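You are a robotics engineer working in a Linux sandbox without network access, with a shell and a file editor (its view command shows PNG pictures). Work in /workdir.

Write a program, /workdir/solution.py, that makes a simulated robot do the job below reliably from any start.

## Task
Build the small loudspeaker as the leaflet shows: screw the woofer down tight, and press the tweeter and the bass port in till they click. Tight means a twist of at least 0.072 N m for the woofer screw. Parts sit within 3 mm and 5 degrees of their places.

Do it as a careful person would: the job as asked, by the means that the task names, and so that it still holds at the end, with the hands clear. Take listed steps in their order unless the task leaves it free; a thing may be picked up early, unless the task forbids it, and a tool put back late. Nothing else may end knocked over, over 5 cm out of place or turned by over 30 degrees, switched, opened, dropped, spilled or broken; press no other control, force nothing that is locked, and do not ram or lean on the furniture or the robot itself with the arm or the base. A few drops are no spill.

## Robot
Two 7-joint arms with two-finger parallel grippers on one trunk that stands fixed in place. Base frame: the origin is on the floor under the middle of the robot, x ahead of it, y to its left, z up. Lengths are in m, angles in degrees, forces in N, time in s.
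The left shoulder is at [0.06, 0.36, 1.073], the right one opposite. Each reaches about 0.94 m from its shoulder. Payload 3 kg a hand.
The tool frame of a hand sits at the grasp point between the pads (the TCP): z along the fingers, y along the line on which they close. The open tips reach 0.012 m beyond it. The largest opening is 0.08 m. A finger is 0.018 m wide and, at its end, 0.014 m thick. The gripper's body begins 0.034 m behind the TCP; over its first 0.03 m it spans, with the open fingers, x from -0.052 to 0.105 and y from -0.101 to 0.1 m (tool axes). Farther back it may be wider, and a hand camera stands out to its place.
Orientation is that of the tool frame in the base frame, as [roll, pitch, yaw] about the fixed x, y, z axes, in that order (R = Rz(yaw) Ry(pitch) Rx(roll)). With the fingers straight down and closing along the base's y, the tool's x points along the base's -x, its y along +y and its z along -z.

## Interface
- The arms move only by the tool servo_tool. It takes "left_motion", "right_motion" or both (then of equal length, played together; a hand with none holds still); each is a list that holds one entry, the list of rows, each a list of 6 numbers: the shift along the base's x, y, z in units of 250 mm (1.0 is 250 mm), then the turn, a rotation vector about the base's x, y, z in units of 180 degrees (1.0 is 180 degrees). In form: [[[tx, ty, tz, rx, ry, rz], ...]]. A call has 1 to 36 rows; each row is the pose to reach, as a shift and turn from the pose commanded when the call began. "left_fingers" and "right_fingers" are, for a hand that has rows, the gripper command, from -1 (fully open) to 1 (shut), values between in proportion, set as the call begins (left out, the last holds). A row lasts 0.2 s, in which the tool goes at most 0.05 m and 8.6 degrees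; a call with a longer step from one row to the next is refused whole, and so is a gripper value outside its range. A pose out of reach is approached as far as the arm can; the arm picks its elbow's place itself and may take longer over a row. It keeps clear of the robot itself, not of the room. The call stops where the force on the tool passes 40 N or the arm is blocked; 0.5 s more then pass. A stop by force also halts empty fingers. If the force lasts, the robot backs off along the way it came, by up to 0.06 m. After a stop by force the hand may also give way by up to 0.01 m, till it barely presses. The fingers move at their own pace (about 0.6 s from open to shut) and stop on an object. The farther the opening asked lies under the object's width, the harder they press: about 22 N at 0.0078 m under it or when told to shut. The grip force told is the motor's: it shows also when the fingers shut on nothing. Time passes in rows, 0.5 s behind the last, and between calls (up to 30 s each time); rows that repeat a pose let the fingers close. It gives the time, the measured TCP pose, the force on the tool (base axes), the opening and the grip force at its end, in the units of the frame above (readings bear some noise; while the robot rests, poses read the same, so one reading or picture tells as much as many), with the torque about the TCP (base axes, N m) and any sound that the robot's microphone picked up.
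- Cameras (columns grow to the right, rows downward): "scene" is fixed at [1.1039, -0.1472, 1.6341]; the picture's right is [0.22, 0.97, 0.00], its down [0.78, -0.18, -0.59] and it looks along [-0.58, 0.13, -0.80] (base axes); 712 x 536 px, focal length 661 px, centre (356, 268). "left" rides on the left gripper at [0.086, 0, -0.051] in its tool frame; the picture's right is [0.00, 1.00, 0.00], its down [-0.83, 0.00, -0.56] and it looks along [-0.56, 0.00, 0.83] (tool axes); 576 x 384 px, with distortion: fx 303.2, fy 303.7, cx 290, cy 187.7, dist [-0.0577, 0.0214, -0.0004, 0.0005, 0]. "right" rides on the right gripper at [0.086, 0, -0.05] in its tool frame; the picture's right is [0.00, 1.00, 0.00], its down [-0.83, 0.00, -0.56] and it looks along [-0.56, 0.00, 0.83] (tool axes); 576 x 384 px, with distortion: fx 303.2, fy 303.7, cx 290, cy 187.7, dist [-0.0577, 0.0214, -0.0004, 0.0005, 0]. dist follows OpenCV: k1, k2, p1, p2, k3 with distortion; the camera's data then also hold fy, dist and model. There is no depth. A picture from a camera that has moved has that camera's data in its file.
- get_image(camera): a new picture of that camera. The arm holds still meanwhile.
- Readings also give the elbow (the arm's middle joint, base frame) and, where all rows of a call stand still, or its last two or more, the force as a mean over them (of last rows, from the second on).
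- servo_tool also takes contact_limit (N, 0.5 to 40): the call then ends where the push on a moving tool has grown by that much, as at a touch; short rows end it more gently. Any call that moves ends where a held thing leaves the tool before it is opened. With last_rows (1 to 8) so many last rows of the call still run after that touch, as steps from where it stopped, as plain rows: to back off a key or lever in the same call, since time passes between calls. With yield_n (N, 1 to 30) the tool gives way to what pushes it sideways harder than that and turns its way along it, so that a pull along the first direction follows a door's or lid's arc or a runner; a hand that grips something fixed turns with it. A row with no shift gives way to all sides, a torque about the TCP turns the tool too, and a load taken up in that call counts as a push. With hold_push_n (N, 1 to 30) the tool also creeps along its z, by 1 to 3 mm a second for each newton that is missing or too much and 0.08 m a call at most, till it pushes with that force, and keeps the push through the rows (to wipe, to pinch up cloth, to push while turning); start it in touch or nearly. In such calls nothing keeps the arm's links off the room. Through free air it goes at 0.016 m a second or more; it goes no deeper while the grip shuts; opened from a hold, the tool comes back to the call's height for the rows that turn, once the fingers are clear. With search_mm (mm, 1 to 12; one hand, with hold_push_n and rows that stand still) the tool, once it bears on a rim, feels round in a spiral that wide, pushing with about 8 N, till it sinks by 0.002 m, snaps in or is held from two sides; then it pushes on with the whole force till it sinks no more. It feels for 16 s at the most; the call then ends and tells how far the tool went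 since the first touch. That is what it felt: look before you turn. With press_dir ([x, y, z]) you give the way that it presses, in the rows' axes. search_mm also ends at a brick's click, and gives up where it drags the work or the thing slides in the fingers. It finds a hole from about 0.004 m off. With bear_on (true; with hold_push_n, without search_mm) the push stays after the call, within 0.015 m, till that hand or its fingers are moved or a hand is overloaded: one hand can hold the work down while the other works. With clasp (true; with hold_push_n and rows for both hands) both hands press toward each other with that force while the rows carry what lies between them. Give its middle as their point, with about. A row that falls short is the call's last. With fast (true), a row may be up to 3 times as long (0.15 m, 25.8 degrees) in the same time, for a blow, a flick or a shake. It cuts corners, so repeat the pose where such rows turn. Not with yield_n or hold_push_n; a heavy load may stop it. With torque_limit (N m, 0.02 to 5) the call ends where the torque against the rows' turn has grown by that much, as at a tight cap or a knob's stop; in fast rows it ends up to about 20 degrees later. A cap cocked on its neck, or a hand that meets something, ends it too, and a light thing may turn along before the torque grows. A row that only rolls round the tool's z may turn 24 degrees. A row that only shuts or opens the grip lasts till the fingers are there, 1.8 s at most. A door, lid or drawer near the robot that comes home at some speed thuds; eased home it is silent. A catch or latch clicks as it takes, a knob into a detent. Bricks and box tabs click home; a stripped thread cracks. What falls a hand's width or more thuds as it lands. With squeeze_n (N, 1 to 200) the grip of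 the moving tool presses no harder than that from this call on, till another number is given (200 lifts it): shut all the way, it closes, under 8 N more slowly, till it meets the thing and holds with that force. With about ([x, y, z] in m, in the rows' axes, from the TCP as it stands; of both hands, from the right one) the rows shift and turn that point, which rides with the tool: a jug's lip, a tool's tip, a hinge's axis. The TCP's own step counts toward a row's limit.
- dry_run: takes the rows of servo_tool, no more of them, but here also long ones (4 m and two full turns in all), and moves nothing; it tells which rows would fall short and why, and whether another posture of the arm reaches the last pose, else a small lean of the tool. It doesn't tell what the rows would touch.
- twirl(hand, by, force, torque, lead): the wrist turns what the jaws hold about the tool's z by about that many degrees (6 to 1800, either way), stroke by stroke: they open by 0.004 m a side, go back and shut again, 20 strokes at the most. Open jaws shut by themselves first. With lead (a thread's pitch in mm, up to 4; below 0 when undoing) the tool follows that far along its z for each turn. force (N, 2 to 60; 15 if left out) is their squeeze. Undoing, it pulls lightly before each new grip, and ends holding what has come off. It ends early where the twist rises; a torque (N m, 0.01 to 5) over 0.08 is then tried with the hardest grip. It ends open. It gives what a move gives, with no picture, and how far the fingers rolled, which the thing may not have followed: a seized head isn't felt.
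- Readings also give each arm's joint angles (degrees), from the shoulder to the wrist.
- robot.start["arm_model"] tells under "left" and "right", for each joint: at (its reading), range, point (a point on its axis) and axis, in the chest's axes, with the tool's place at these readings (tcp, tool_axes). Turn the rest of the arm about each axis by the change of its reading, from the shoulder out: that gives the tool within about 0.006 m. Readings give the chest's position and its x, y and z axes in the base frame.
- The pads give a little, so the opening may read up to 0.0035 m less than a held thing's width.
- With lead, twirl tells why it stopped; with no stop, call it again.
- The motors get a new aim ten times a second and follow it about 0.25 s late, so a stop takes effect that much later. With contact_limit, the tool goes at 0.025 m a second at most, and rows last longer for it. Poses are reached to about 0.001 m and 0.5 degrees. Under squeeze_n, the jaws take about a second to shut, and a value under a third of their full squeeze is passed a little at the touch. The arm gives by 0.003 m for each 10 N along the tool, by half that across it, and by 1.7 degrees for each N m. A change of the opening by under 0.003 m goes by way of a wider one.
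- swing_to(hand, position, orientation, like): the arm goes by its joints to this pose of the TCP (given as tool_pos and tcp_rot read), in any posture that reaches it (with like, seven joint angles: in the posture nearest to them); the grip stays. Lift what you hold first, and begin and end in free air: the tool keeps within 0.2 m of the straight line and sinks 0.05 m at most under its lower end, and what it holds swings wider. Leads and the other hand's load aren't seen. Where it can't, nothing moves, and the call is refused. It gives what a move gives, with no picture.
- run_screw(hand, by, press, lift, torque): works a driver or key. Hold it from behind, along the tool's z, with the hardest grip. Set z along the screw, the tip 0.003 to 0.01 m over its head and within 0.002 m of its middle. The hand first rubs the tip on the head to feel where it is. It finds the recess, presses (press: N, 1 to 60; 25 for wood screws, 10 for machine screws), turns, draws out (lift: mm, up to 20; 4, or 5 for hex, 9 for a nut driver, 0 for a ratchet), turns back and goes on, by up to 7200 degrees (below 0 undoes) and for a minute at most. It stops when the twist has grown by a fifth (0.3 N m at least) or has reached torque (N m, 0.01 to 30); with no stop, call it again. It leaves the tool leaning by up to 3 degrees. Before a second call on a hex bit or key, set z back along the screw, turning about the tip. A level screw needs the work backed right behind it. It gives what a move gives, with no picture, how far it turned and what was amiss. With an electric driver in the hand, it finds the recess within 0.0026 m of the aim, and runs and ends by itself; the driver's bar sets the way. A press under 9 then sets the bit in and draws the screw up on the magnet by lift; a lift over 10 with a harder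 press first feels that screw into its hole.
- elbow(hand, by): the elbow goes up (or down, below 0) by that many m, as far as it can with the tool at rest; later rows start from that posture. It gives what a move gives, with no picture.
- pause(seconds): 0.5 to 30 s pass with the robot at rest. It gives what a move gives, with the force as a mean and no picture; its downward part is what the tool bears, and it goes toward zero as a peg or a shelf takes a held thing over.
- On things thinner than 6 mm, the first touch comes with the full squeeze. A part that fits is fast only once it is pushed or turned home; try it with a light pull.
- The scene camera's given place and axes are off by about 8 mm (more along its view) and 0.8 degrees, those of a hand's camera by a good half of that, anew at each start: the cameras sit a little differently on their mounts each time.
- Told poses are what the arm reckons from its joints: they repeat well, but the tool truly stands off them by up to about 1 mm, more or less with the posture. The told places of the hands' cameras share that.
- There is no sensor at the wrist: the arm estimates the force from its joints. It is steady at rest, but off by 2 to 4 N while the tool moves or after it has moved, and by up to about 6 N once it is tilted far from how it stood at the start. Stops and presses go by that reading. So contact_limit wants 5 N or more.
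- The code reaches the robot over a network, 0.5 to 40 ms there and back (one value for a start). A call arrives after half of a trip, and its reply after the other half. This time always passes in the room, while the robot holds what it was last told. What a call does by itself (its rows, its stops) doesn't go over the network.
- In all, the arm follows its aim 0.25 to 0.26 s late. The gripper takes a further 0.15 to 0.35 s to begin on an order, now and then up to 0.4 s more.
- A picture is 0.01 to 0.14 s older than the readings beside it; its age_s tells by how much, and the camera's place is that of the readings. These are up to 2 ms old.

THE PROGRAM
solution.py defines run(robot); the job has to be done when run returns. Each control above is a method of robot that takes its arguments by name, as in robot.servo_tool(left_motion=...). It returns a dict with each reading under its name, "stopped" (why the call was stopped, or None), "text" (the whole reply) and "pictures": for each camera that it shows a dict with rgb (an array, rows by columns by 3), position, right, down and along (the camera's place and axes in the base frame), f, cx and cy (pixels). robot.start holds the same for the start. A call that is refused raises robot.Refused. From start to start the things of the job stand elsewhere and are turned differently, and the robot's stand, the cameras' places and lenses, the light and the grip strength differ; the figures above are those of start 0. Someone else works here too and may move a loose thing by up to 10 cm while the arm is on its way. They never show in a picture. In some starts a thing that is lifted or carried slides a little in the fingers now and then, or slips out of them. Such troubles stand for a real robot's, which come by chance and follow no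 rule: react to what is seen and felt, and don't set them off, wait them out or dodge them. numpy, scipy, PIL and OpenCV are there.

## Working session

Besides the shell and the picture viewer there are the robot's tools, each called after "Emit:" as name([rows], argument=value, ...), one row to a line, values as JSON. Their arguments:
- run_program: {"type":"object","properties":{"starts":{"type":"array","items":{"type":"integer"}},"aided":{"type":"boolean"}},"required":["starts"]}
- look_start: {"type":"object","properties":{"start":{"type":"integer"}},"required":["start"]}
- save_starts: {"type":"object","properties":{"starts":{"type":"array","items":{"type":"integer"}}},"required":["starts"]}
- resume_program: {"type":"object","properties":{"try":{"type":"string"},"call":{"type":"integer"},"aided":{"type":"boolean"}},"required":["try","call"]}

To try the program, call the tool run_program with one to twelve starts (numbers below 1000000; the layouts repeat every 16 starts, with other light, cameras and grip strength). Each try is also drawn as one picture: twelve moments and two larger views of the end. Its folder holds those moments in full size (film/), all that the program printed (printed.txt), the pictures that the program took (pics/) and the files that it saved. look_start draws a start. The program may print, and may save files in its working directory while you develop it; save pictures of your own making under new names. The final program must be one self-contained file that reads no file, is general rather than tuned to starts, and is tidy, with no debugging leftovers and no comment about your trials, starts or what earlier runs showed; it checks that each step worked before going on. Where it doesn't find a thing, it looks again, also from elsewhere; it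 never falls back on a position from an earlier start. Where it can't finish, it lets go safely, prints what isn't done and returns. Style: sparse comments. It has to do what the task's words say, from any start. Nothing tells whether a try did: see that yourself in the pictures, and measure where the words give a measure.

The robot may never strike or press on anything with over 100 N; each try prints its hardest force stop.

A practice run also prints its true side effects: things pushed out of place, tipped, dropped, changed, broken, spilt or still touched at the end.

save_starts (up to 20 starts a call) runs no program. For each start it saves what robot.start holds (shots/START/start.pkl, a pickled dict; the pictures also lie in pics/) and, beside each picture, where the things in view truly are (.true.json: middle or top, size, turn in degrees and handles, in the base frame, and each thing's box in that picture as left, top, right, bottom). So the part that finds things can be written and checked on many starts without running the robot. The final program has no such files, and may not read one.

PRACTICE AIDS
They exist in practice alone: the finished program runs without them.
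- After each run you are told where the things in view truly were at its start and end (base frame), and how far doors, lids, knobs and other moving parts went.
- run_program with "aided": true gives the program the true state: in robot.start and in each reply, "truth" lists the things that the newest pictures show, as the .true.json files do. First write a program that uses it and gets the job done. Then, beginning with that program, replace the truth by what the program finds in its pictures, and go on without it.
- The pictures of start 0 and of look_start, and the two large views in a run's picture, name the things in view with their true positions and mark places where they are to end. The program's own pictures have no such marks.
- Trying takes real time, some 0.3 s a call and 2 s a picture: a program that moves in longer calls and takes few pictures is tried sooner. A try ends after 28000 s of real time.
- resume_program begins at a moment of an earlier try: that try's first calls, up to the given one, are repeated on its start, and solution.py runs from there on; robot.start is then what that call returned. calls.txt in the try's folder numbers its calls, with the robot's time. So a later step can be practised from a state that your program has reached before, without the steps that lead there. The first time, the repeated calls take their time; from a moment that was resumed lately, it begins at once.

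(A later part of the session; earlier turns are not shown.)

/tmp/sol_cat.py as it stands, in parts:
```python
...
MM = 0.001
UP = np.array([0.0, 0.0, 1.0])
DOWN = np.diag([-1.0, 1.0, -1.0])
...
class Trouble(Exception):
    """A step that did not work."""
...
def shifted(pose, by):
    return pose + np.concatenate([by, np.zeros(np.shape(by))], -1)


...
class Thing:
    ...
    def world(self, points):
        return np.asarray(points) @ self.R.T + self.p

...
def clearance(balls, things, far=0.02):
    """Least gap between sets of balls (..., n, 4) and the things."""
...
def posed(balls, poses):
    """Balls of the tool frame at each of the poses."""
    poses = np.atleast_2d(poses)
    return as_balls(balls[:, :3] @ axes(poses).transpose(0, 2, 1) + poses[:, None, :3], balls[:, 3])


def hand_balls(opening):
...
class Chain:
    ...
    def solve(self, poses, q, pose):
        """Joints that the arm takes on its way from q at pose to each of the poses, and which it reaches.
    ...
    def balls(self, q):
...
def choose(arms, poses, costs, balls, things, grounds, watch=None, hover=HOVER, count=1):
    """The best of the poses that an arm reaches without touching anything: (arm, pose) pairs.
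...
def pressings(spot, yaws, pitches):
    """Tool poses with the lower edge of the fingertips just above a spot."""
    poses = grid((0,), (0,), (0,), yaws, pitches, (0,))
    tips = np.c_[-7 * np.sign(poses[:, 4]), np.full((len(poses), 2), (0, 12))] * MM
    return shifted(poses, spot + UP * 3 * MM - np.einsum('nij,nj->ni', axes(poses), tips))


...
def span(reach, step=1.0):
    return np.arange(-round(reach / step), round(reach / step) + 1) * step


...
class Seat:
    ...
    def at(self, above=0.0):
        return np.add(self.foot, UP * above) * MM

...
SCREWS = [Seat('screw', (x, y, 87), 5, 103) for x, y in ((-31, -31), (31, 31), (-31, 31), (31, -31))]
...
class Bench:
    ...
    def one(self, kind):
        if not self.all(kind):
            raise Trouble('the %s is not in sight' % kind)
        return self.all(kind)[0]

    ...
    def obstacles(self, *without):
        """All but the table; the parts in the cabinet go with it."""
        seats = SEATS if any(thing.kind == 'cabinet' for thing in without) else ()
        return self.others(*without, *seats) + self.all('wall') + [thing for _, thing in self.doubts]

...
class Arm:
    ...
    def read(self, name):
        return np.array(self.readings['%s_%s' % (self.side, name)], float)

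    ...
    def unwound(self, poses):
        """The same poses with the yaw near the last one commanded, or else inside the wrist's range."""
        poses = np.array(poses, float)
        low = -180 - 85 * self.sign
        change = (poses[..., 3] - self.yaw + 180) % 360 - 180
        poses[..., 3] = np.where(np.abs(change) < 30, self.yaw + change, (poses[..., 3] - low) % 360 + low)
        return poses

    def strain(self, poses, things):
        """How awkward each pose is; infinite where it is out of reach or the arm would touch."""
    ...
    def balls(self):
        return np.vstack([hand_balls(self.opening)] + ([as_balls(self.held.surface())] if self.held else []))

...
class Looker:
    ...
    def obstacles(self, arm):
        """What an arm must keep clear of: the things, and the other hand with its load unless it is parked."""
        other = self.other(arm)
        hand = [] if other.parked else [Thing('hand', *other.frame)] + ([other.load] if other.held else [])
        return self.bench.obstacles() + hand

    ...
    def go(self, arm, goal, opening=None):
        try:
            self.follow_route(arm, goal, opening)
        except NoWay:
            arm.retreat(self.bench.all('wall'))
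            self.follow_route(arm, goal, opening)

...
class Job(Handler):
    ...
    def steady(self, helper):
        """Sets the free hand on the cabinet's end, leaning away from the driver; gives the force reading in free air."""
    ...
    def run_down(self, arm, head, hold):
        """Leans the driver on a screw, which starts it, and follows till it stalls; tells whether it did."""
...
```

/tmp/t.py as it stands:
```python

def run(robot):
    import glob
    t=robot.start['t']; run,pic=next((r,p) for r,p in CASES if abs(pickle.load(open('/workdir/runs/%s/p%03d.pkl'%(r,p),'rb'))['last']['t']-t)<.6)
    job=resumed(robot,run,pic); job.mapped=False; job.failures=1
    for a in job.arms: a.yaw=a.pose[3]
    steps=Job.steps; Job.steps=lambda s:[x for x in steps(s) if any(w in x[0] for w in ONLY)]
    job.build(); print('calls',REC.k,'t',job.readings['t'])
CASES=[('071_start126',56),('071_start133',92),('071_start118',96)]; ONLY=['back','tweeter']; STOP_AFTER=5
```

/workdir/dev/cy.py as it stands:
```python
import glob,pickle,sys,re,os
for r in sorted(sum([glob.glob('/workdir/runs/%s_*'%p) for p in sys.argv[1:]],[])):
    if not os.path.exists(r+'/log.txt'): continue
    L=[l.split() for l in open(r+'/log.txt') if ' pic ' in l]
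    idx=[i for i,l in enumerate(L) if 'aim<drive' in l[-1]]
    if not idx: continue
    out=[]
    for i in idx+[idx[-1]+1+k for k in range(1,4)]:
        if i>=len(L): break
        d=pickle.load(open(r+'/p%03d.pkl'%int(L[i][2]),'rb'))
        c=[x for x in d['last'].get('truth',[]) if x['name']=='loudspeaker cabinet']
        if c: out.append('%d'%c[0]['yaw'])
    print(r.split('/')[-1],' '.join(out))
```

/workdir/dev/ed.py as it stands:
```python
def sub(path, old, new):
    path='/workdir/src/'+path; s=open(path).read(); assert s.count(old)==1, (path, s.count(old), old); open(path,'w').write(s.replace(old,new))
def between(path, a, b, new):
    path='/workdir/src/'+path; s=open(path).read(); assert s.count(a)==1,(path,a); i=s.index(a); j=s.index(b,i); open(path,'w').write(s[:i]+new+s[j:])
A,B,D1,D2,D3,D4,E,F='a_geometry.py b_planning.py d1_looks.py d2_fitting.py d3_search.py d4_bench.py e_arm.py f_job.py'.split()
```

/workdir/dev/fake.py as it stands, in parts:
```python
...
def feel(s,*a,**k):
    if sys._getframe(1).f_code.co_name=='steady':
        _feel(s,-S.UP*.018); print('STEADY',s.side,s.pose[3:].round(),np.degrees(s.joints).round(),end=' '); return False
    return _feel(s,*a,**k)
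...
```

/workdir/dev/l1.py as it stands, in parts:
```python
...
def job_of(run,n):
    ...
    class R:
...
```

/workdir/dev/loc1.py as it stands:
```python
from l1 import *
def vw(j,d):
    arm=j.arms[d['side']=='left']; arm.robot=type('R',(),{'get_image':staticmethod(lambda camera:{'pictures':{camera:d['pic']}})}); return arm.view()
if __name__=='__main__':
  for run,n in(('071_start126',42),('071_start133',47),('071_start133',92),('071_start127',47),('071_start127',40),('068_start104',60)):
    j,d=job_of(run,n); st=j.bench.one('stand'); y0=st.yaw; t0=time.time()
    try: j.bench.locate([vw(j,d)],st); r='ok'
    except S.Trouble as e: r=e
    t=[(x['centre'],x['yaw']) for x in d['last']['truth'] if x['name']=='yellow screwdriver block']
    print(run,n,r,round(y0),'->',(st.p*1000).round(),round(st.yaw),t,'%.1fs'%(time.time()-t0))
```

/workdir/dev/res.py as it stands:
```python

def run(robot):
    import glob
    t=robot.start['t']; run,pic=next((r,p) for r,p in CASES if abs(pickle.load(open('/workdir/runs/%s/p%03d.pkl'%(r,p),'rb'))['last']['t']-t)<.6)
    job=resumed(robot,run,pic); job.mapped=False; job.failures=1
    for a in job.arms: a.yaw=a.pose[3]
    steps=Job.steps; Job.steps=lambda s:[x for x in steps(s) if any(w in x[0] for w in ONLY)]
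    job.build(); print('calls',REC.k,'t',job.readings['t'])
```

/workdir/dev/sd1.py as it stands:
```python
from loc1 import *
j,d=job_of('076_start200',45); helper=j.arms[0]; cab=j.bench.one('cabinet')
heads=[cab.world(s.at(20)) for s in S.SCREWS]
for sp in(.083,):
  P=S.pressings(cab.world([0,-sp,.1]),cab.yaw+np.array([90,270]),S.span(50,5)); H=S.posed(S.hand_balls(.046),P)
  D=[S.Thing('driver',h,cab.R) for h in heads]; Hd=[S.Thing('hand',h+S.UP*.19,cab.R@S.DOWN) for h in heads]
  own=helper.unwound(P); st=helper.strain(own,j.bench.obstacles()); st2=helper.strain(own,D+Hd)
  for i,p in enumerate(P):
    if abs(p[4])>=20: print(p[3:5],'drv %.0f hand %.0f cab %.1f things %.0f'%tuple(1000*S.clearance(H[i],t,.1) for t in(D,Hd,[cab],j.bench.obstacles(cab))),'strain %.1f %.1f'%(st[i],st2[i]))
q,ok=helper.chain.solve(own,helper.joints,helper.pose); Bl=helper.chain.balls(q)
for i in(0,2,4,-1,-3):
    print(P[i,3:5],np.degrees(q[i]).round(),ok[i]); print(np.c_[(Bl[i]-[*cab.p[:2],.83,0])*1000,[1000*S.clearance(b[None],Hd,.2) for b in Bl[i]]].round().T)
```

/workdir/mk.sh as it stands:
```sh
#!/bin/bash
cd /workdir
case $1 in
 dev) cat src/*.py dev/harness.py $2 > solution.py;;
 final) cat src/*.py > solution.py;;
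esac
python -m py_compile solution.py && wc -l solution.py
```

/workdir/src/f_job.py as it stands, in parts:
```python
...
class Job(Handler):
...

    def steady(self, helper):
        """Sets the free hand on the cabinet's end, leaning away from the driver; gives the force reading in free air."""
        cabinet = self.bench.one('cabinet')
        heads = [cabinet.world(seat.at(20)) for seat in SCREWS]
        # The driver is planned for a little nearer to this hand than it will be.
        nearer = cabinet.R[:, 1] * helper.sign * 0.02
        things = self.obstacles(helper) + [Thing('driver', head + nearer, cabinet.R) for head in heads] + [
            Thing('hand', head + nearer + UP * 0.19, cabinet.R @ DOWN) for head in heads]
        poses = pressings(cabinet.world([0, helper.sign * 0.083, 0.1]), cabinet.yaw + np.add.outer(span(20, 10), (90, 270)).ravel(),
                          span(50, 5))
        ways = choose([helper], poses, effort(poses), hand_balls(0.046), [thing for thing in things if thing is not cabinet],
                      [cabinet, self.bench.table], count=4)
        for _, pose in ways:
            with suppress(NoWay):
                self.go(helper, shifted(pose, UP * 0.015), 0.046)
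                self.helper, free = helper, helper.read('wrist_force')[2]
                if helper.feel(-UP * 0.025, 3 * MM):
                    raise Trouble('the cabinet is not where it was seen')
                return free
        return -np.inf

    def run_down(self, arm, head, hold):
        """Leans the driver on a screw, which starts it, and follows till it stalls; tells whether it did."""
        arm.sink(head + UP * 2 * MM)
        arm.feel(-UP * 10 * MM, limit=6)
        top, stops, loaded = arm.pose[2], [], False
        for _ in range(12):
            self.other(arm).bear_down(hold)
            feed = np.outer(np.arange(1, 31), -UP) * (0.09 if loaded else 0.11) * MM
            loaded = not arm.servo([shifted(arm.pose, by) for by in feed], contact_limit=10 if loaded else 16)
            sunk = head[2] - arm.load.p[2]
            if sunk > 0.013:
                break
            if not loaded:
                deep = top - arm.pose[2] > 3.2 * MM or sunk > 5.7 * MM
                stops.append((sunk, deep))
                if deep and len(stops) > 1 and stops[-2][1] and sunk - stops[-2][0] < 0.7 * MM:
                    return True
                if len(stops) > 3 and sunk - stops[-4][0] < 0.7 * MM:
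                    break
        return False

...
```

```bash
cd /workdir && python dev/cy.py 076 2>&1 | tail -20; grep -n "run_down" runs/076_start200/log.txt | cut -c1-200 | head -50
```

```text
076_start200 9 -102 -102 -102 -103 -103 -103 -103 -103
076_start202 4 4 4 -173 -173 -173 -175 -175 -175
076_start203 -1 -1 -1 -1 -2 -2 -2
076_start204 0 0 -2 -2 -2 -2 -2
076_start205 5 5 5 1 1 1 1 1
076_start206 4 4 4 4 4 4 4
076_start207 0 0 0 0 -2 -2 -2
076_start208 -1 -1 -1 -1 -1 -1 -1
076_start209 0 0 0 0 0 0 0
076_start213 1 -3 -3 -3 -3 -3 -3 -3
249:190 t334.7 l sink<run_down<drive [0.5043, -0.056, 1.0462] [-179.9, -0.1, -169.6] w0.0419 F[-0.2, 0.9, -3.3] q[29, 12, 15, 107, -3, 61, 56] 
250:191 t335.8 l sink<run_down<drive [0.5044, -0.0559, 1.0424] [-179.9, -0.1, -169.6] w0.0419 F[0.4, 0.2, -1.0] q[29, 12, 15, 108, -3, 61, 56] 
251:192 t336.9 l sink<run_down<drive [0.5053, -0.0561, 1.0377] [-179.9, -0.1, -169.6] w0.0419 F[0.7, -0.4, -2.8] q[29, 13, 15, 108, -4, 60, 56] 
252:193 t339.2 l feel<run_down<drive [0.5053, -0.0568, 1.0333] [-179.8, -0.1, -169.7] w0.0419 F[-0.1, -0.6, -3.2] q[30, 13, 15, 108, -4, 60, 56] ['touch']
253:194 t341.1 l feel<run_down<drive [0.5051, -0.0567, 1.0326] [-179.8, -0.1, -169.7] w0.0419 F[0.0, -0.9, -3.9] q[29, 13, 15, 108, -4, 59, 56] ['touch']
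254:195 t342.8 l feel<run_down<drive [0.505, -0.0569, 1.0326] [-179.8, -0.1, -169.7] w0.0419 F[-0.2, -0.7, -4.5] q[29, 13, 15, 108, -4, 59, 56] ['touch']
255:196 t349.5 l run_down<drive [0.5049, -0.057, 1.0321] [-179.9, 0.1, -169.7] w0.0419 F[0.3, -0.9, 4.3] q[30, 13, 15, 108, -4, 59, 56] 
256:197 t356.2 l run_down<drive [0.5055, -0.0569, 1.0297] [180.0, 0.1, -169.6] w0.0419 F[0.2, -1.6, 4.4] q[30, 13, 14, 108, -4, 59, 56] 
257:198 t363.1 l run_down<drive [0.5058, -0.0561, 1.0283] [-179.8, 0.1, -169.5] w0.0419 F[0.2, -0.3, -1.3] q[30, 13, 14, 108, -4, 59, 56] ['touch']
258:199 t370.2 l run_down<drive [0.5056, -0.0565, 1.0274] [-179.8, 0.1, -169.2] w0.0419 F[0.0, 1.6, 2.8] q[30, 13, 14, 108, -4, 59, 56] 
259:200 t371.8 l run_down<drive [0.5057, -0.0563, 1.0274] [-179.8, 0.1, -169.0] w0.0419 F[0.6, 0.3, -3.4] q[30, 13, 14, 109, -4, 58, 57] ['touch']
260:201 t378.5 l run_down<drive [0.5058, -0.0568, 1.027] [-178.9, -0.1, -169.4] w0.0419 F[-1.1, -1.3, 2.0] q[29, 13, 15, 109, -3, 58, 56] ['heard: thud, thud']
261:202 t380.6 l run_down<drive [0.5061, -0.0566, 1.0276] [-178.8, -0.1, -169.8] w0.042 F[-0.9, -0.2, -3.1] q[29, 13, 15, 109, -3, 58, 55] ['touch']
262:   # run_down True sunk 8.5
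308:238 t478.0 l sink<run_down<drive [0.5034, -0.0593, 1.0452] [-179.9, 0.6, 168.2] w0.042 F[-0.3, 0.6, -3.0] q[26, 12, 19, 107, -5, 61, 35] 
309:239 t478.9 l sink<run_down<drive [0.5032, -0.0604, 1.0421] [-179.9, 0.6, 168.2] w0.042 F[0.2, 0.8, -2.5] q[26, 13, 19, 107, -5, 60, 35] 
310:240 t480.0 l sink<run_down<drive [0.5039, -0.0593, 1.0368] [-179.9, 0.6, 168.2] w0.042 F[0.9, 0.9, -2.2] q[26, 13, 19, 108, -5, 59, 35] 
311:241 t482.5 l feel<run_down<drive [0.5038, -0.0595, 1.027] [-179.8, 0.7, 168.2] w0.042 F[0.0, 0.6, -1.8] q[26, 13, 19, 109, -5, 58, 35] 
312:242 t489.1 l run_down<drive [0.5043, -0.0597, 1.0271] [-179.8, 0.7, 168.9] w0.042 F[0.5, -0.7, -2.5] q[26, 13, 18, 109, -5, 58, 36] ['stopped in row 30 (left hand): the force on the tool passed it
313:243 t496.2 l run_down<drive [0.5044, -0.0599, 1.0265] [-179.7, 0.7, 169.7] w0.042 F[0.5, -0.4, -0.1] q[26, 13, 18, 109, -5, 58, 36] ['stopped in row 30 (left hand): the force on the tool passed it
314:   # run_down True sunk 8.5
322:248 t501.0 l sink<run_down<drive [0.4916, -0.1218, 1.0451] [179.8, 0.5, -176.8] w0.042 F[-1.4, 0.9, -3.2] q[32, 19, 18, 98, -7, 64, 56] 
323:249 t502.1 l sink<run_down<drive [0.4916, -0.122, 1.0402] [179.8, 0.5, -176.8] w0.042 F[0.1, 0.5, -3.7] q[32, 19, 18, 98, -7, 63, 56] 
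324:250 t503.3 l sink<run_down<drive [0.4931, -0.121, 1.0368] [179.8, 0.5, -176.7] w0.042 F[0.7, 0.0, -3.7] q[32, 20, 18, 98, -7, 63, 56] 
325:251 t505.8 l feel<run_down<drive [0.4927, -0.1218, 1.0313] [179.9, 0.5, -176.8] w0.042 F[0.0, -0.7, -3.1] q[32, 20, 18, 99, -8, 62, 56] ['touch']
326:252 t507.3 l feel<run_down<drive [0.4923, -0.1226, 1.0312] [179.7, 0.5, -176.8] w0.042 F[1.7, -1.9, -3.0] q[32, 20, 18, 99, -8, 62, 56] ['touch']
327:253 t514.0 l run_down<drive [0.4928, -0.1222, 1.0305] [179.8, 0.5, -176.7] w0.042 F[-0.4, -1.0, 3.2] q[32, 20, 18, 99, -8, 62, 56] 
328:254 t520.7 l run_down<drive [0.4928, -0.122, 1.0283] [179.8, 0.4, -176.7] w0.042 F[-0.7, -0.1, 3.6] q[32, 20, 18, 99, -8, 62, 56] 
329:255 t527.4 l run_down<drive [0.493, -0.1221, 1.0253] [179.8, 0.5, -176.6] w0.042 F[-0.8, 0.1, 4.7] q[32, 20, 18, 99, -8, 62, 56] 
330:256 t529.8 l run_down<drive [0.4929, -0.1219, 1.0264] [179.9, 0.6, -176.4] w0.0419 F[-0.4, 0.3, -2.2] q[32, 20, 18, 99, -8, 61, 56] ['touch']
331:257 t536.8 l run_down<drive [0.4928, -0.1221, 1.0252] [179.9, 0.7, -176.1] w0.0419 F[-0.8, 0.1, 2.4] q[32, 20, 18, 99, -8, 61, 57] 
332:258 t540.4 l run_down<drive [0.4928, -0.1223, 1.0249] [179.9, 0.8, -175.9] w0.0419 F[0.3, -0.7, -4.7] q[32, 20, 18, 99, -8, 61, 57] ['touch']
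333:259 t547.1 l run_down<drive [0.493, -0.1225, 1.0249] [179.9, 0.8, -175.8] w0.0419 F[-0.1, -0.3, 2.4] q[32, 20, 18, 99, -8, 61, 57] 
334:260 t550.0 l run_down<drive [0.4931, -0.1222, 1.0247] [179.9, 0.8, -176.0] w0.0419 F[-0.1, -0.8, -4.7] q[32, 20, 18, 99, -8, 61, 57] ['touch']
335:   # run_down True sunk 9.8
343:265 t555.0 l sink<run_down<drive [0.5657, -0.0746, 1.0438] [-179.6, 0.8, -178.0] w0.0419 F[-1.7, -0.3, -3.2] q[27, 22, 16, 93, -7, 64, 47] 
344:266 t555.9 l sink<run_down<drive [0.5666, -0.0759, 1.041] [-179.6, 0.8, -178.0] w0.0419 F[-0.4, -1.4, -3.5] q[27, 23, 16, 93, -7, 64, 47] 
345:267 t557.0 l sink<run_down<drive [0.5661, -0.0748, 1.0354] [-179.6, 0.8, -178.0] w0.0419 F[-1.1, -0.5, -3.7] q[27, 23, 16, 94, -7, 63, 47] 
346:268 t559.5 l feel<run_down<drive [0.566, -0.0749, 1.0307] [-179.8, 1.2, -178.0] w0.0419 F[0.2, 1.9, -2.5] q[27, 23, 16, 94, -8, 63, 47] ['touch']
347:269 t561.4 l feel<run_down<drive [0.5662, -0.0751, 1.0307] [-179.9, 1.2, -178.0] w0.0419 F[1.8, 2.0, -2.0] q[27, 23, 16, 94, -8, 63, 47] ['touch']
348:270 t568.1 l run_down<drive [0.5658, -0.075, 1.0302] [-179.9, 1.2, -178.0] w0.0419 F[1.6, 2.1, 2.7] q[28, 23, 16, 94, -8, 63, 47] 
349:271 t574.8 l run_down<drive [0.5657, -0.0747, 1.0281] [-179.7, 1.1, -178.0] w0.0419 F[1.3, -0.1, 5.0] q[27, 23, 16, 95, -8, 62, 47] 
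350:272 t581.7 l run_down<drive [0.5657, -0.0747, 1.0252] [-179.8, 1.1, -177.2] w0.0419 F[-0.2, 0.1, -0.8] q[28, 23, 16, 95, -8, 62, 48] ['stopped in row 30 (left hand): the force on the tool passed i
351:273 t588.4 l run_down<drive [0.5666, -0.0748, 1.0247] [-179.8, 0.9, -177.1] w0.0419 F[0.4, 1.0, 2.4] q[27, 23, 16, 95, -7, 62, 48] 
352:274 t589.8 l run_down<drive [0.5665, -0.0748, 1.0252] [-179.8, 0.9, -176.5] w0.0419 F[0.0, -0.1, 1.6] q[28, 23, 16, 94, -7, 62, 49] ['stopped in row 4 (left hand): the force on the tool passed its
353:   # run_down True sunk 8.9
399:307 t650.7 l sink<run_down<drive [0.55, -0.1347, 1.047] [179.8, -0.3, -162.1] w0.042 F[-0.5, -0.6, -2.3] q[35, 29, 14, 83, -7, 70, 67] 
400:308 t651.8 l sink<run_down<drive [0.55, -0.1358, 1.043] [179.8, -0.3, -162.1] w0.042 F[-0.1, 0.7, -2.1] q[35, 29, 14, 83, -7, 70, 67] 
401:309 t652.8 l sink<run_down<drive [0.5496, -0.136, 1.0401] [179.8, -0.3, -162.1] w0.042 F[-0.5, 0.0, -2.6] q[35, 29, 13, 83, -7, 69, 67] 
402:310 t655.6 l feel<run_down<drive [0.5499, -0.1358, 1.0332] [-180.0, 0.0, -162.1] w0.042 F[1.2, 0.4, -1.8] q[35, 29, 13, 84, -7, 68, 67] ['touch']
```

```bash
cd /workdir/dev && cat cy.py l1.py | head -60; time python sd1.py
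```

```text
import glob,pickle,sys,re,os
for r in sorted(sum([glob.glob('/workdir/runs/%s_*'%p) for p in sys.argv[1:]],[])):
    if not os.path.exists(r+'/log.txt'): continue
    L=[l.split() for l in open(r+'/log.txt') if ' pic ' in l]
    idx=[i for i,l in enumerate(L) if 'aim<drive' in l[-1]]
    if not idx: continue
    out=[]
    for i in idx+[idx[-1]+1+k for k in range(1,4)]:
        if i>=len(L): break
        d=pickle.load(open(r+'/p%03d.pkl'%int(L[i][2]),'rb'))
        c=[x for x in d['last'].get('truth',[]) if x['name']=='loudspeaker cabinet']
        if c: out.append('%d'%c[0]['yaw'])
    print(r.split('/')[-1],' '.join(out))
from h1 import *
def job_of(run,n):
    d=pk(run,n); st=pickle.load(open('/workdir/shots/%s/start.pkl'%(int(run.split('start')[1])%16),'rb'))
    class R:
        start=st
        class Refused(Exception): pass
    j=S.Job(R); j.readings.update(d['last']); s=d['state']; b=j.bench; T=lambda t:t and S.Thing(*t)
    b.things=[T(t) for t in s['things']]; b.corners,b.floor=s['corners'],s['floor']; b.filled,b.fast,j.tried=({S.SEATS[i] for i in s[k]} for k in('filled','fast','tried'))
    for a,h,p,m in zip(j.arms,s['held'],s['pinch'],s['mounts']): a.held,a.pinch=T(h),p; a.mount[:]=m
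    return j,d
if __name__=='__main__':
    j,d=job_of('043_start15',10); t=j.bench.one('port'); print(t.p,t.R[:,2],t.tilt)
    g=S.LOOSE_GRIPS['port']; P,c=S.grasps(t,g); print(len(P)); H=S.posed(S.hand_balls(.08),P); ok=S.clearance(H,[j.bench.table])>.0015; print(ok.sum())
    for o in j.bench.obstacles(t):
        k=S.clearance(H,[o])>.004; print(o.kind,o.p,(k&ok).sum())
    ok&=S.clearance(H,j.bench.obstacles(t))>.004; print(ok.sum())
[ 99.01 -50.  ] drv 39 hand 82 cab 2.7 things 54 strain 0.3 inf
[ 99.01 -45.  ] drv 33 hand 66 cab 2.8 things 54 strain 0.2 inf
[ 99.01 -40.  ] drv 28 hand 50 cab 2.9 things 54 strain 0.1 inf
[ 99.01 -35.  ] drv 23 hand 32 cab 3.0 things 54 strain 0.0 inf
[ 99.01 -30.  ] drv 18 hand 11 cab 3.1 things 54 strain 0.0 inf
[ 99.01 -25.  ] drv 13 hand -9 cab 3.1 things 54 strain 0.0 inf
[ 99.01 -20.  ] drv 10 hand -29 cab 3.2 things 54 strain 0.0 inf
[99.01 20.  ] drv -42 hand -44 cab 3.2 things 54 strain 0.0 inf
[99.01 25.  ] drv -42 hand -37 cab 3.1 things 54 strain 0.0 inf
[99.01 30.  ] drv -42 hand -34 cab 3.1 things 54 strain 0.0 inf
[99.01 35.  ] drv -42 hand -34 cab 3.0 things 54 strain 0.1 inf
[99.01 40.  ] drv -42 hand -34 cab 2.9 things 54 strain 0.1 inf
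[99.01 45.  ] drv -42 hand -30 cab 2.8 things 54 strain 0.1 inf
[99.01 50.  ] drv -39 hand -20 cab 2.7 things 54 strain 0.1 inf
[279.01 -50.  ] drv -39 hand -20 cab -28.2 things 54 strain inf inf
[279.01 -45.  ] drv -42 hand -30 cab -18.8 things 54 strain inf inf
[279.01 -40.  ] drv -42 hand -34 cab -9.4 things 54 strain inf inf
[279.01 -35.  ] drv -42 hand -34 cab 0.2 things 54 strain inf inf
[279.01 -30.  ] drv -42 hand -34 cab 3.1 things 54 strain inf inf
[279.01 -25.  ] drv -42 hand -37 cab 3.1 things 54 strain inf inf
[279.01 -20.  ] drv -42 hand -44 cab 3.2 things 54 strain inf inf
[279.01  20.  ] drv -1 hand -29 cab 3.2 things 54 strain 0.1 inf
[279.01  25.  ] drv -6 hand -9 cab 3.1 things 54 strain 0.1 inf
[279.01  30.  ] drv -6 hand 11 cab 3.1 things 54 strain 0.1 inf
[279.01  35.  ] drv -6 hand 32 cab 3.0 things 54 strain 0.1 inf
[279.01  40.  ] drv -6 hand 40 cab 2.9 things 54 strain 0.1 inf
[279.01  45.  ] drv -1 hand 38 cab 2.8 things 54 strain 0.1 inf
[279.01  50.  ] drv 10 hand 36 cab 2.7 things 54 strain 0.1 inf
[ 99.01 -50.  ] [  43.   28.  -29.  125.   81.   63. -144.] True
[[ -27.   18.   44.   10.  -42. -116. -168.    9.   11. -290. -363.]
 [-211. -181. -164. -158. -166. -188. -195. -220. -236. -221. -236.]
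 [ 199.  226.  242.  303.  354.  390.  441.  173.  186.  489.  522.]
 [  58.   55.   50.   45.   45.   65.   65.   54.   54.   85.   85.]
 [  19.   -7.  -16.  -21.  -21.   33.   94.   49.   56.  183.  200.]]
[ 99.01 -40.  ] [  35.   23.  -16.  126.   71.   49. -136.] True
[[ -40.   -2.   20.  -13.  -62. -129. -178.   -0.    2. -296. -369.]
 [-184. -145. -123. -126. -145. -183. -202. -193. -206. -240. -264.]
 [ 212.  238.  254.  316.  367.  404.  455.  191.  207.  501.  533.]
 [  58.   55.   50.   45.   45.   65.   65.   54.   54.   85.   85.]
 [ -12.  -46.  -49.  -57.  -18.   47.  106.   15.   20.  199.  200.]]
[ 99.01 -30.  ] [  28.   21.   -5.  128.   57.   38. -124.] True
[[ -54.  -28.  -12.  -44.  -86. -142. -185.  -11.   -9. -299. -370.]
 [-161. -114.  -86.  -94. -123. -175. -204. -166. -176. -252. -281.]
 [ 217.  241.  256.  318.  370.  409.  461.  203.  221.  507.  537.]
 [  58.   55.   50.   45.   45.   65.   65.   54.   54.   85.   85.]
 [ -30.  -65.  -74.  -48.    2.   57.  111.  -14.  -14.  200.  200.]]
[279.01  50.  ] [  3.  25.  14. 126.  68.  48.  40.] True
[[ -31.   11.   36.    8.  -37. -104. -149.    7.    9. -266. -337.]
 [-214. -183. -164. -177. -202. -243. -269. -222. -237. -306. -329.]
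 [ 196.  225.  243.  306.  357.  393.  444.  171.  185.  495.  529.]
 [  58.   55.   50.   45.   45.   65.   65.   54.   54.   85.   85.]
 [  23.   -7.  -16.   -3.   15.   62.  126.   51.   58.  200.  200.]]
[279.01  40.  ] [  5.  23.  15. 128.  60.  39.  49.] True
[[ -44.  -10.   10.  -19.  -61. -120. -162.   -3.   -0. -277. -348.]
 [-189. -149. -125. -139. -170. -221. -252. -195. -208. -298. -326.]
 [ 208.  237.  254.  316.  367.  403.  454.  189.  205.  502.  534.]
 [  58.   55.   50.   45.   45.   65.   65.   54.   54.   85.   85.]
 [  -5.  -44.  -59.  -44.   -7.   59.  129.   18.   22.  200.  200.]]
real	0m0.475s
user	0m0.638s
sys	0m0.040s
```

```bash
cd /workdir/dev && cat > sd2.py <<'E'
from loc1 import *
for run in ('076_start200','076_start202','076_start205','076_start213'):
  L=[l.split() for l in open('/workdir/runs/%s/log.txt'%run) if ' pic ' in l]
  n=[int(l[2]) for l in L if 'aim<drive' in l[-1]][0]-1
  j,d=job_of(run,n); helper=j.arms[0]; cab=j.bench.one('cabinet'); print(run,n,d['tag'],d['call'],cab.p.round(3),round(cab.yaw))
  heads=[cab.world(s.at(20)) for s in S.SCREWS]
  D=[S.Thing('driver',h,cab.R) for h in heads]; Hd=[S.Thing('hand',h+S.UP*.19,cab.R@S.DOWN) for h in heads]
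  for yaw in (60,90,120,240,270,300):
    P=S.pressings(cab.world([0,-.083,.1]),[cab.yaw+yaw],np.arange(45,76,5)*(1 if yaw>180 else -1)); H=S.posed(S.hand_balls(.046),P)
    own=helper.unwound(P); st=helper.strain(own,j.bench.obstacles())
    q,ok=helper.chain.solve(own,helper.joints,helper.pose); Bl=helper.chain.balls(q)
    print(yaw,' | '.join('%d: %.0f %.0f %.0f s%.1f'%(P[i,4],1000*S.clearance(H[i],D+Hd,.2),1000*S.clearance(Bl[i],D+Hd,.2),1000*S.clearance(H[i],j.bench.obstacles(cab)+[j.bench.table],.2),st[i]) for i in range(len(P))))
E
python sd2.py
```

```text
076_start200 45 take<fetch<drive 185 [ 0.53 -0.02  0.73] 9
60 -45: 23 -48 57 s0.2 | -50: 24 -28 57 sinf | -55: 25 -13 56 sinf | -60: 26 23 52 sinf | -65: 27 27 42 sinf | -70: 28 57 32 sinf | -75: 29 85 23 sinf
90 -45: 33 -38 54 s0.2 | -50: 39 -21 54 s0.3 | -55: 41 -13 54 s0.5 | -60: 42 -6 52 s0.6 | -65: 43 -2 42 s0.8 | -70: 44 -1 32 s0.9 | -75: 46 86 23 s6.0
120 -45: 23 -58 61 s0.1 | -50: 24 -47 61 s0.2 | -55: 25 -34 61 s0.3 | -60: 26 -25 52 s0.3 | -65: 27 -25 42 s0.4 | -70: 28 -25 32 s0.5 | -75: 29 -24 23 s0.6
240 45: 0 68 57 sinf | 50: 10 89 57 sinf | 55: 17 104 56 sinf | 60: 22 70 53 sinf | 65: 27 139 49 sinf | 70: 28 172 44 sinf | 75: 29 173 38 sinf
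270 45: -1 -38 54 s0.1 | 50: 10 -16 54 s0.1 | 55: 20 5 54 s0.1 | 60: 27 26 54 s0.1 | 65: 36 47 54 s0.0 | 70: 44 68 54 s0.0 | 75: 46 88 54 s0.0
300 45: 0 -50 61 s0.0 | 50: 10 -34 61 s0.0 | 55: 17 -17 61 s0.0 | 60: 22 2 61 s0.0 | 65: 27 22 61 s0.0 | 70: 28 36 61 s0.0 | 75: 29 50 61 s0.0
076_start202 56 take<fetch<drive 215 [0.54 0.07 0.73] 5
60 -45: 23 -49 60 sinf | -50: 24 -28 59 sinf | -55: 25 -8 57 sinf | -60: 26 7 52 sinf | -65: 27 80 42 sinf | -70: 28 119 32 sinf | -75: 29 140 23 sinf
90 -45: 33 -38 55 s0.3 | -50: 39 -16 55 s0.4 | -55: 41 4 55 s0.5 | -60: 42 18 52 s0.7 | -65: 43 20 42 s1.0 | -70: 44 66 32 sinf | -75: 46 85 23 sinf
120 -45: 23 -50 60 s0.3 | -50: 24 -34 60 s0.3 | -55: 25 -18 60 s0.4 | -60: 26 -6 52 s0.5 | -65: 27 5 42 s0.6 | -70: 28 13 32 s0.7 | -75: 29 11 23 s0.8
240 45: 0 56 60 sinf | 50: 10 80 59 sinf | 55: 17 98 57 sinf | 60: 22 58 53 sinf | 65: 27 70 49 sinf | 70: 28 112 44 sinf | 75: 29 143 38 sinf
270 45: -1 -37 55 s0.3 | 50: 10 -16 55 s0.3 | 55: 20 4 55 s0.3 | 60: 27 25 55 s0.2 | 65: 36 46 55 s0.2 | 70: 44 67 53 s0.2 | 75: 46 89 50 s0.2
300 45: 0 -42 60 s0.2 | 50: 10 -27 60 s0.2 | 55: 17 -12 60 s0.2 | 60: 22 4 60 s0.2 | 65: 27 24 60 s0.2 | 70: 28 44 60 s0.2 | 75: 29 63 60 s0.2
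076_start205 57 take<fetch<drive 246 [0.55 0.06 0.73] 5
60 -45: 23 -49 81 sinf | -50: 24 -28 72 sinf | -55: 25 -7 63 sinf | -60: 26 13 52 sinf | -65: 27 26 42 sinf | -70: 28 86 32 sinf | -75: 29 115 23 sinf
90 -45: 33 -37 81 s0.2 | -50: 39 -16 72 s0.2 | -55: 41 5 63 s0.3 | -60: 42 25 52 s0.4 | -65: 43 34 42 s0.6 | -70: 44 37 32 s0.7 | -75: 46 38 23 sinf
120 -45: 23 -48 81 s0.2 | -50: 24 -33 72 s0.2 | -55: 25 -17 63 s0.2 | -60: 26 -1 52 s0.3 | -65: 27 11 42 s0.4 | -70: 28 21 32 s0.4 | -75: 29 28 23 s0.5
240 45: 0 57 95 sinf | 50: 10 81 95 sinf | 55: 17 102 95 sinf | 60: 22 91 95 sinf | 65: 27 64 89 sinf | 70: 28 112 83 sinf | 75: 29 146 76 sinf
270 45: -1 -37 91 s0.3 | 50: 10 -16 91 s0.3 | 55: 20 4 91 s0.3 | 60: 27 25 91 s0.3 | 65: 36 46 88 s0.3 | 70: 44 67 83 s0.3 | 75: 46 88 76 s0.3
300 45: 0 -41 97 s0.3 | 50: 10 -26 95 s0.2 | 55: 17 -10 90 s0.2 | 60: 22 6 86 s0.2 | 65: 27 24 81 s0.2 | 70: 28 44 76 s0.2 | 75: 29 65 71 s0.2
076_start213 67 take<fetch<drive 316 [0.56 0.1  0.73] 1
60 -45: 23 -45 81 sinf | -50: 24 -25 72 sinf | -55: 25 -5 63 sinf | -60: 26 13 52 sinf | -65: 27 85 42 sinf | -70: 28 134 32 sinf | -75: 29 144 23 sinf
90 -45: 33 -37 81 s0.2 | -50: 39 -16 72 s0.3 | -55: 41 4 63 s0.3 | -60: 42 25 52 s0.4 | -65: 43 44 42 sinf | -70: 44 49 32 sinf | -75: 46 50 23 sinf
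120 -45: 23 -44 72 s0.2 | -50: 24 -30 64 s0.3 | -55: 25 -15 57 s0.3 | -60: 26 3 50 s0.3 | -65: 27 19 42 s0.4 | -70: 28 29 32 s0.5 | -75: 29 38 23 s0.6
240 45: 0 45 84 sinf | 50: 10 74 79 sinf | 55: 17 94 74 sinf | 60: 22 84 69 sinf | 65: 27 52 63 sinf | 70: 28 89 57 sinf | 75: 29 122 50 sinf
270 45: -1 -37 86 s0.5 | 50: 10 -16 84 s0.4 | 55: 20 4 81 s0.4 | 60: 27 25 79 s0.4 | 65: 36 46 76 s0.4 | 70: 44 68 73 s0.4 | 75: 46 89 71 s0.4
300 45: 0 -37 93 s0.4 | 50: 10 -22 87 s0.3 | 55: 17 -8 81 s0.3 | 60: 22 7 76 s0.3 | 65: 27 25 70 s0.3 | 70: 28 44 65 s0.3 | 75: 29 65 59 s0.3
```

```bash
cd /workdir/dev && cat > e_tmp.py <<'E'
from ed import *
between(F,"    def steady(self, helper):","    def run_down(",'''    def steady(self, helper):
        """Sets the free hand on the cabinet's end, leaning away from the driver; gives the force reading in free air."""
        cabinet = self.bench.one('cabinet')
        # The driver is planned for a little nearer to this hand than it will be.
        heads = [cabinet.world(seat.at(20) + [0, helper.sign * 0.015, 0]) for seat in SCREWS]
        things = [thing for thing in self.obstacles(helper) if thing is not cabinet]
        for head in heads:
            things += [Thing('driver', head, cabinet.R), Thing('hand', head + UP * 0.19, cabinet.R @ DOWN)]
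        outward = cabinet.yaw + 90 * helper.sign
        poses = pressings(cabinet.world([0, helper.sign * 0.083, 0.1]), outward + span(30, 10), range(55, 76, 5))
        costs = np.abs(poses[:, 3] - outward) / 20 + poses[:, 4] / 30
        for _, pose in choose([helper], poses, costs, hand_balls(0.046), things, [cabinet, self.bench.table], count=4):
            with suppress(NoWay):
                self.go(helper, shifted(pose, UP * 0.015), 0.046)
                self.helper, free = helper, helper.read('wrist_force')[2]
                if helper.feel(-UP * 0.025, 3 * MM):
                    raise Trouble('the cabinet is not where it was seen')
                return free
        return -np.inf

''')
E
python e_tmp.py; grep -n "def between" -A8 ed.py; cd .. ; ./mk.sh dev; cd dev; (timeout 550 python fake.py 0 1 2 3 4 5 6 7 > /tmp/f1.txt 2>&1 &) ; timeout 550 python fake.py 8 9 10 11 12 13 14 15 > /tmp/f2.txt 2>&1; sleep 5; cat /tmp/f1.txt /tmp/f2.txt | cut -c1-600
```

```text
3:def between(path, a, b, new):
4-    path='/workdir/src/'+path; s=open(path).read(); assert s.count(a)==1,(path,a); i=s.index(a); j=s.index(b,i); open(path,'w').write(s[:i]+new+s[j:])
5-A,B,D1,D2,D3,D4,E,F='a_geometry.py b_planning.py d1_looks.py d2_fitting.py d3_search.py d4_bench.py e_arm.py f_job.py'.split()
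2314 solution.py
== 0 l:woof [-6, 0, 0] r:scre [76, 0, 0] r:scre [-76, 35, 0] r:scre [180, 45, 0] l:cabi [0, 0, 0] r:scre [161, -15, 0] l:cabi [0, 0, 0] l:driv [26, 0, 0] STEADY right [-90.  65.   0.] [-11.  31.  25. 126.  82.  52.  29.] r:twee [78, 0, 0] l:port [-2, 5, 0] The loudspeaker is built.
   calls 203 time 13 {}
== 1 r:woof [-5, 0, 0] r:scre [83, 15, 0] r:scre [93, 0, 0] r:scre [2, -25, 0] l:cabi [0, 0, 0] r:scre [14, -10, 0] l:driv [-9, 0, 0] STEADY right [-90.  65.   0.] [ -0.  28.  12. 129.  86.  58.  27.] l:twee [-56, 5, 0] r:port [3, 5, 0] The loudspeaker is built.
   calls 193 time 12 {}
== 2 r:woof [-35, 0, 0] r:scre [-9, -15, 0] r:scre [125, 35, 0] r:scre [-81, 40, 0] l:driv [-7, 0, 0] l:scre [-14, 35, 0] r:driv [-7, 0, 0] l:driv [-7, 0, 0] STEADY right [-90.  65.   0.] [  7.  29.   6. 126.  88.  60.  28.] l:twee [-37, 15, 0] r:port [166, 30, 0] The loudspeaker is built.
   calls 202 time 13 {}
== 3 l:woof [-71, 0, 0] l:scre [3, 0, 0] r:scre [190, -10, 0] l:scre [-135, 15, 0] r:scre [-2, 15, 0] l:driv [-17, 0, 0] STEADY right [-87.  65.   0.] [-10.  30.  26. 128.  82.  52.  28.] l:twee [-79, 10, 0] r:port [3, 0, 0] The loudspeaker is built.
   calls 185 time 10 {}
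== 4 l:woof [-4, 0, 0] r:scre [67, 10, 0] r:scre [-3, -15, 0] l:scre [79, 35, 0] r:scre [-87, 40, 0] l:driv [23, 0, 0] STEADY right [-90.  65.   0.] [ -6.  30.  20. 126.  84.  54.  29.] r:twee [125, 10, 0] l:port [-32, 10, 0] The loudspeaker is built.
   calls 184 time 10 {}
== 5 r:woof [136, 0, 0] l:scre [88, 25, 0] l:driv [-16, 0, 0] l:scre [-133, 25, 0] l:port [25, 10, 0] l:scre [-188, 35, 0] l:cabi [1, 0, 0] l:scre [88, 15, 0] l:cabi [1, 0, 0] l:driv [-16, 0, 0] l:driv [-16, 0, 0] STEADY right [-89.  65.  -0.] [  5.  35.  22. 118.  91.  47.  31.] r:twee [-12, -5, 0] l:port [-30, 10, 0] The loudspeaker is built.
   calls 233 time 16 {}
== 6 r:woof [-28, 0, 0] l:scre [-4, -5, 0] l:scre [-101, 15, 0] r:scre [-57, 15, 0] r:scre [-49, 35, 0] l:driv [0, 0, 0] STEADY right [-84.  65.   0.] [  4.  35.  18. 118.  83.  53.  33.] l:twee [-99, 15, 0] r:port [4, 0, 0] The loudspeaker is built.
   calls 184 time 10 {}
== 7 r:woof [-19, 0, 0] l:scre [19, -20, 0] r:scre [-71, 30, 0] r:scre [-87, 40, 0] l:cabi [0, 0, 0] l:scre [23, 10, 0] l:cabi [0, 0, 0] l:driv [6, 0, 0] STEADY right [-90.  65.   0.] [  3.  31.  16. 123.  90.  53.  29.] r:twee [10, 0, 0] l:port [-11, 5, 0] The loudspeaker is built.
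   calls 200 time 12 {}
== 8 r:woof [-24, 0, 0] r:scre [5, 15, 0] r:scre [-92, 15, 0] r:scre [153, 30, 0] l:cabi [-3, 0, 0] r:scre [189, 0, 0] l:cabi [9, 0, 0] l:driv [8, 0, 0] STEADY right [-93.  65.   0.] [ -0.  28.  13. 128.  89.  56.  27.] l:twee [-17, 10, 0] r:port [157, 25, 0] The loudspeaker is built.
   calls 202 time 14 {}
== 9 r:woof [-42, 0, 0] r:scre [104, 35, 0] r:scre [175, 40, 0] l:driv [13, 0, 0] l:scre [-3, -25, 0] l:cabi [3, 0, 0] r:scre [87, 15, 0] l:cabi [3, 0, 0] l:driv [13, 0, 0] l:driv [13, 0, 0] STEADY right [-87.  65.   0.] [  3.  32.  11. 122.  83.  59.  31.] l:twee [-58, 5, 0] r:port [3, 10, 0] The loudspeaker is built.
   calls 221 time 15 {}
== 10 r:woof [-35, 0, 0] l:scre [3, -5, 0] r:scre [85, -10, 0] r:port [50, 0, 0] r:scre [160, 35, 0] l:cabi [4, 0, 0] r:scre [184, -15, 0] l:driv [8, 0, 0] STEADY right [-86.  65.  -0.] [  5.  32.  18. 122.  89.  52.  30.] l:twee [-73, 5, 0] l:port [-50, 10, 0] The loudspeaker is built.
   calls 201 time 14 {}
== 11 l:woof [-30, 0, 0] r:scre [-83, 15, 0] r:scre [-79, 15, 0] r:scre [-64, 30, 0] l:driv [28, 0, 0] r:scre [221, 25, 0] l:driv [28, 0, 0] l:driv [28, 0, 0] STEADY right [-91.  65.   0.] [  2.  29.  14. 127.  90.  55.  27.] l:twee [0, 15, 0] r:port [23, 5, 0] The loudspeaker is built.
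   calls 205 time 14 {}
== 12 l:woof [-6, 0, 0] l:scre [0, -5, 0] r:scre [-16, -10, 0] r:scre [172, 30, 0] l:port [-42, 0, 0] l:scre [84, 40, 0] l:driv [-13, 0, 0] STEADY right [-90.  65.   0.] [  0.  30.  13. 126.  86.  57.  29.] r:twee [-17, 0, 0] r:port [-10, -5, 0] The loudspeaker is built.
   calls 194 time 13 {}
== 13 r:woof [-40, 0, 0] l:scre [3, -5, 0] l:scre [-125, 15, 0] r:scre [95, 15, 0] l:driv [-21, 0, 0] l:scre [-126, 25, 0] l:driv [-21, 0, 0] l:driv [-21, 0, 0] STEADY right [-85.  65.  -0.] [  4.  34.  18. 118.  84.  53.  33.] l:twee [-98, 10, 0] r:port [4, 0, 0] The loudspeaker is built.
   calls 201 time 11 {}
== 14 l:woof [3, 0, 0] l:scre [-52, 15, 0] r:scre [-83, 20, 0] l:scre [-162, 35, 0] l:driv [-4, 0, 0] l:scre [16, -15, 0] l:driv [-4, 0, 0] l:driv [-4, 0, 0] STEADY right [-86.  65.   0.] [ -4.  31.  15. 123.  78.  59.  30.] l:twee [-5, 10, 0] l:port [-73, 0, 0] The loudspeaker is built.
   calls 204 time 12 {}
== 15 r:woof [-27, 0, 0] r:scre [81, 0, 0] r:scre [107, 25, 0] r:scre [126, 30, 0] l:driv [-6, 0, 0] l:scre [19, -20, 0] l:driv [-6, 0, 0] l:driv [-6, 0, 0] STEADY right [-90.  65.   0.] [  1.  30.  14. 126.  88.  55.  28.] l:twee [-49, 10, 0] r:port [12, 5, 0] The loudspeaker is built.
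   calls 201 time 12 {}
```

```bash
cd /workdir && (sed 's/job.mapped=False; job.failures=1/job.mapped=True/' dev/res.py; echo "CASES=[('076_start200',45),('076_start202',56)]; ONLY=['drive','check']; STOP_AFTER=1") > /tmp/t.py; ./mk.sh dev /tmp/t.py
```

```text
2323 solution.py
```

Emit:
resume_program(try="076_start200", call=185, aided=true)

```text
start 200: the program ran to its end; ended at 597 s after 131 calls; force stops 2, the hardest at 40 N; side effects: none; picture: runs/077_start200/film.png
truly, at the start (base frame, m): loudspeaker cabinet middle [0.559, -0.021, 0.78], turned -3.0 degrees; woofer middle [0.426, 0.009, 0.753], turned -14.0 degrees; woofer screw middle [0.651, -0.151, 0.74], turned 115.0 degrees; woofer screw middle [0.514, 0.113, 0.74], turned -147.0 degrees; woofer screw middle [0.642, 0.065, 0.74], turned 39.0 degrees; woofer screw middle [0.76, 0.016, 0.74], turned -2.0 degrees; tweeter middle [0.467, 0.127, 0.742], turned 103.0 degrees; bass port middle [0.454, -0.113, 0.762], turned 7.0 degrees; electric cross screwdriver middle [0.723, 0.138, 0.889], turned 8.0 degrees; loudspeaker leaflet middle [0.64, 0.356, 0.863], turned 14.0 degrees; way bar (green end pushed in: it drives in; red: o middle [0.723, 0.133, 0.838], slid to 0.005 (shut -0.005, open 0.005); electric cross screwdriver shaft middle [0.723, 0.138, 0.785], turned to -0.0 degrees (shut 0.0, open 360.0); yellow screwdriver block middle [0.722, 0.139, 0.765], turned 8.0 degrees; cross screwdriver middle [0.74, -0.098, 0.745], turned -1.0 degrees; woofer screw block middle [0.715, -0.027, 0.742], turned 0.0 degrees
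truly, at the end (base frame, m): loudspeaker cabinet middle [0.531, -0.023, 0.78], turned 9.0 degrees; woofer middle [0.531, -0.023, 0.819], turned 9.0 degrees; woofer screw middle [0.567, -0.048, 0.827], turned -16.0 degrees; woofer screw middle [0.496, 0.003, 0.827], turned 88.0 degrees; woofer screw middle [0.506, -0.058, 0.827], turned 164.0 degrees; woofer screw middle [0.557, 0.013, 0.827], turned 42.0 degrees; tweeter middle [0.467, 0.127, 0.742], turned 103.0 degrees; bass port middle [0.454, -0.113, 0.762], turned 7.0 degrees
truly, parts that move: way bar (green end pushed in: it drives in; red: o slides from -5 (shut) to 5 (open) mm: 5 at the start, 5 to 5 on the way, 5 at the end; electric cross screwdriver shaft turns from 0 (shut) to 360 (open) degrees: -0 at the start, -10446.6 to -0 on the way, -10446.6 at the end
  call 68 run_down<drive<drive_screws ['stopped in row 30 (left hand): the force on the tool passed its limit at 40 N (the reading']
  call 86 run_down<drive<drive_screws ['stopped in row 4 (left hand): the force on the tool passed its limit at 40 N (the readings']
The loudspeaker is built.
calls 130 t 597.4
```

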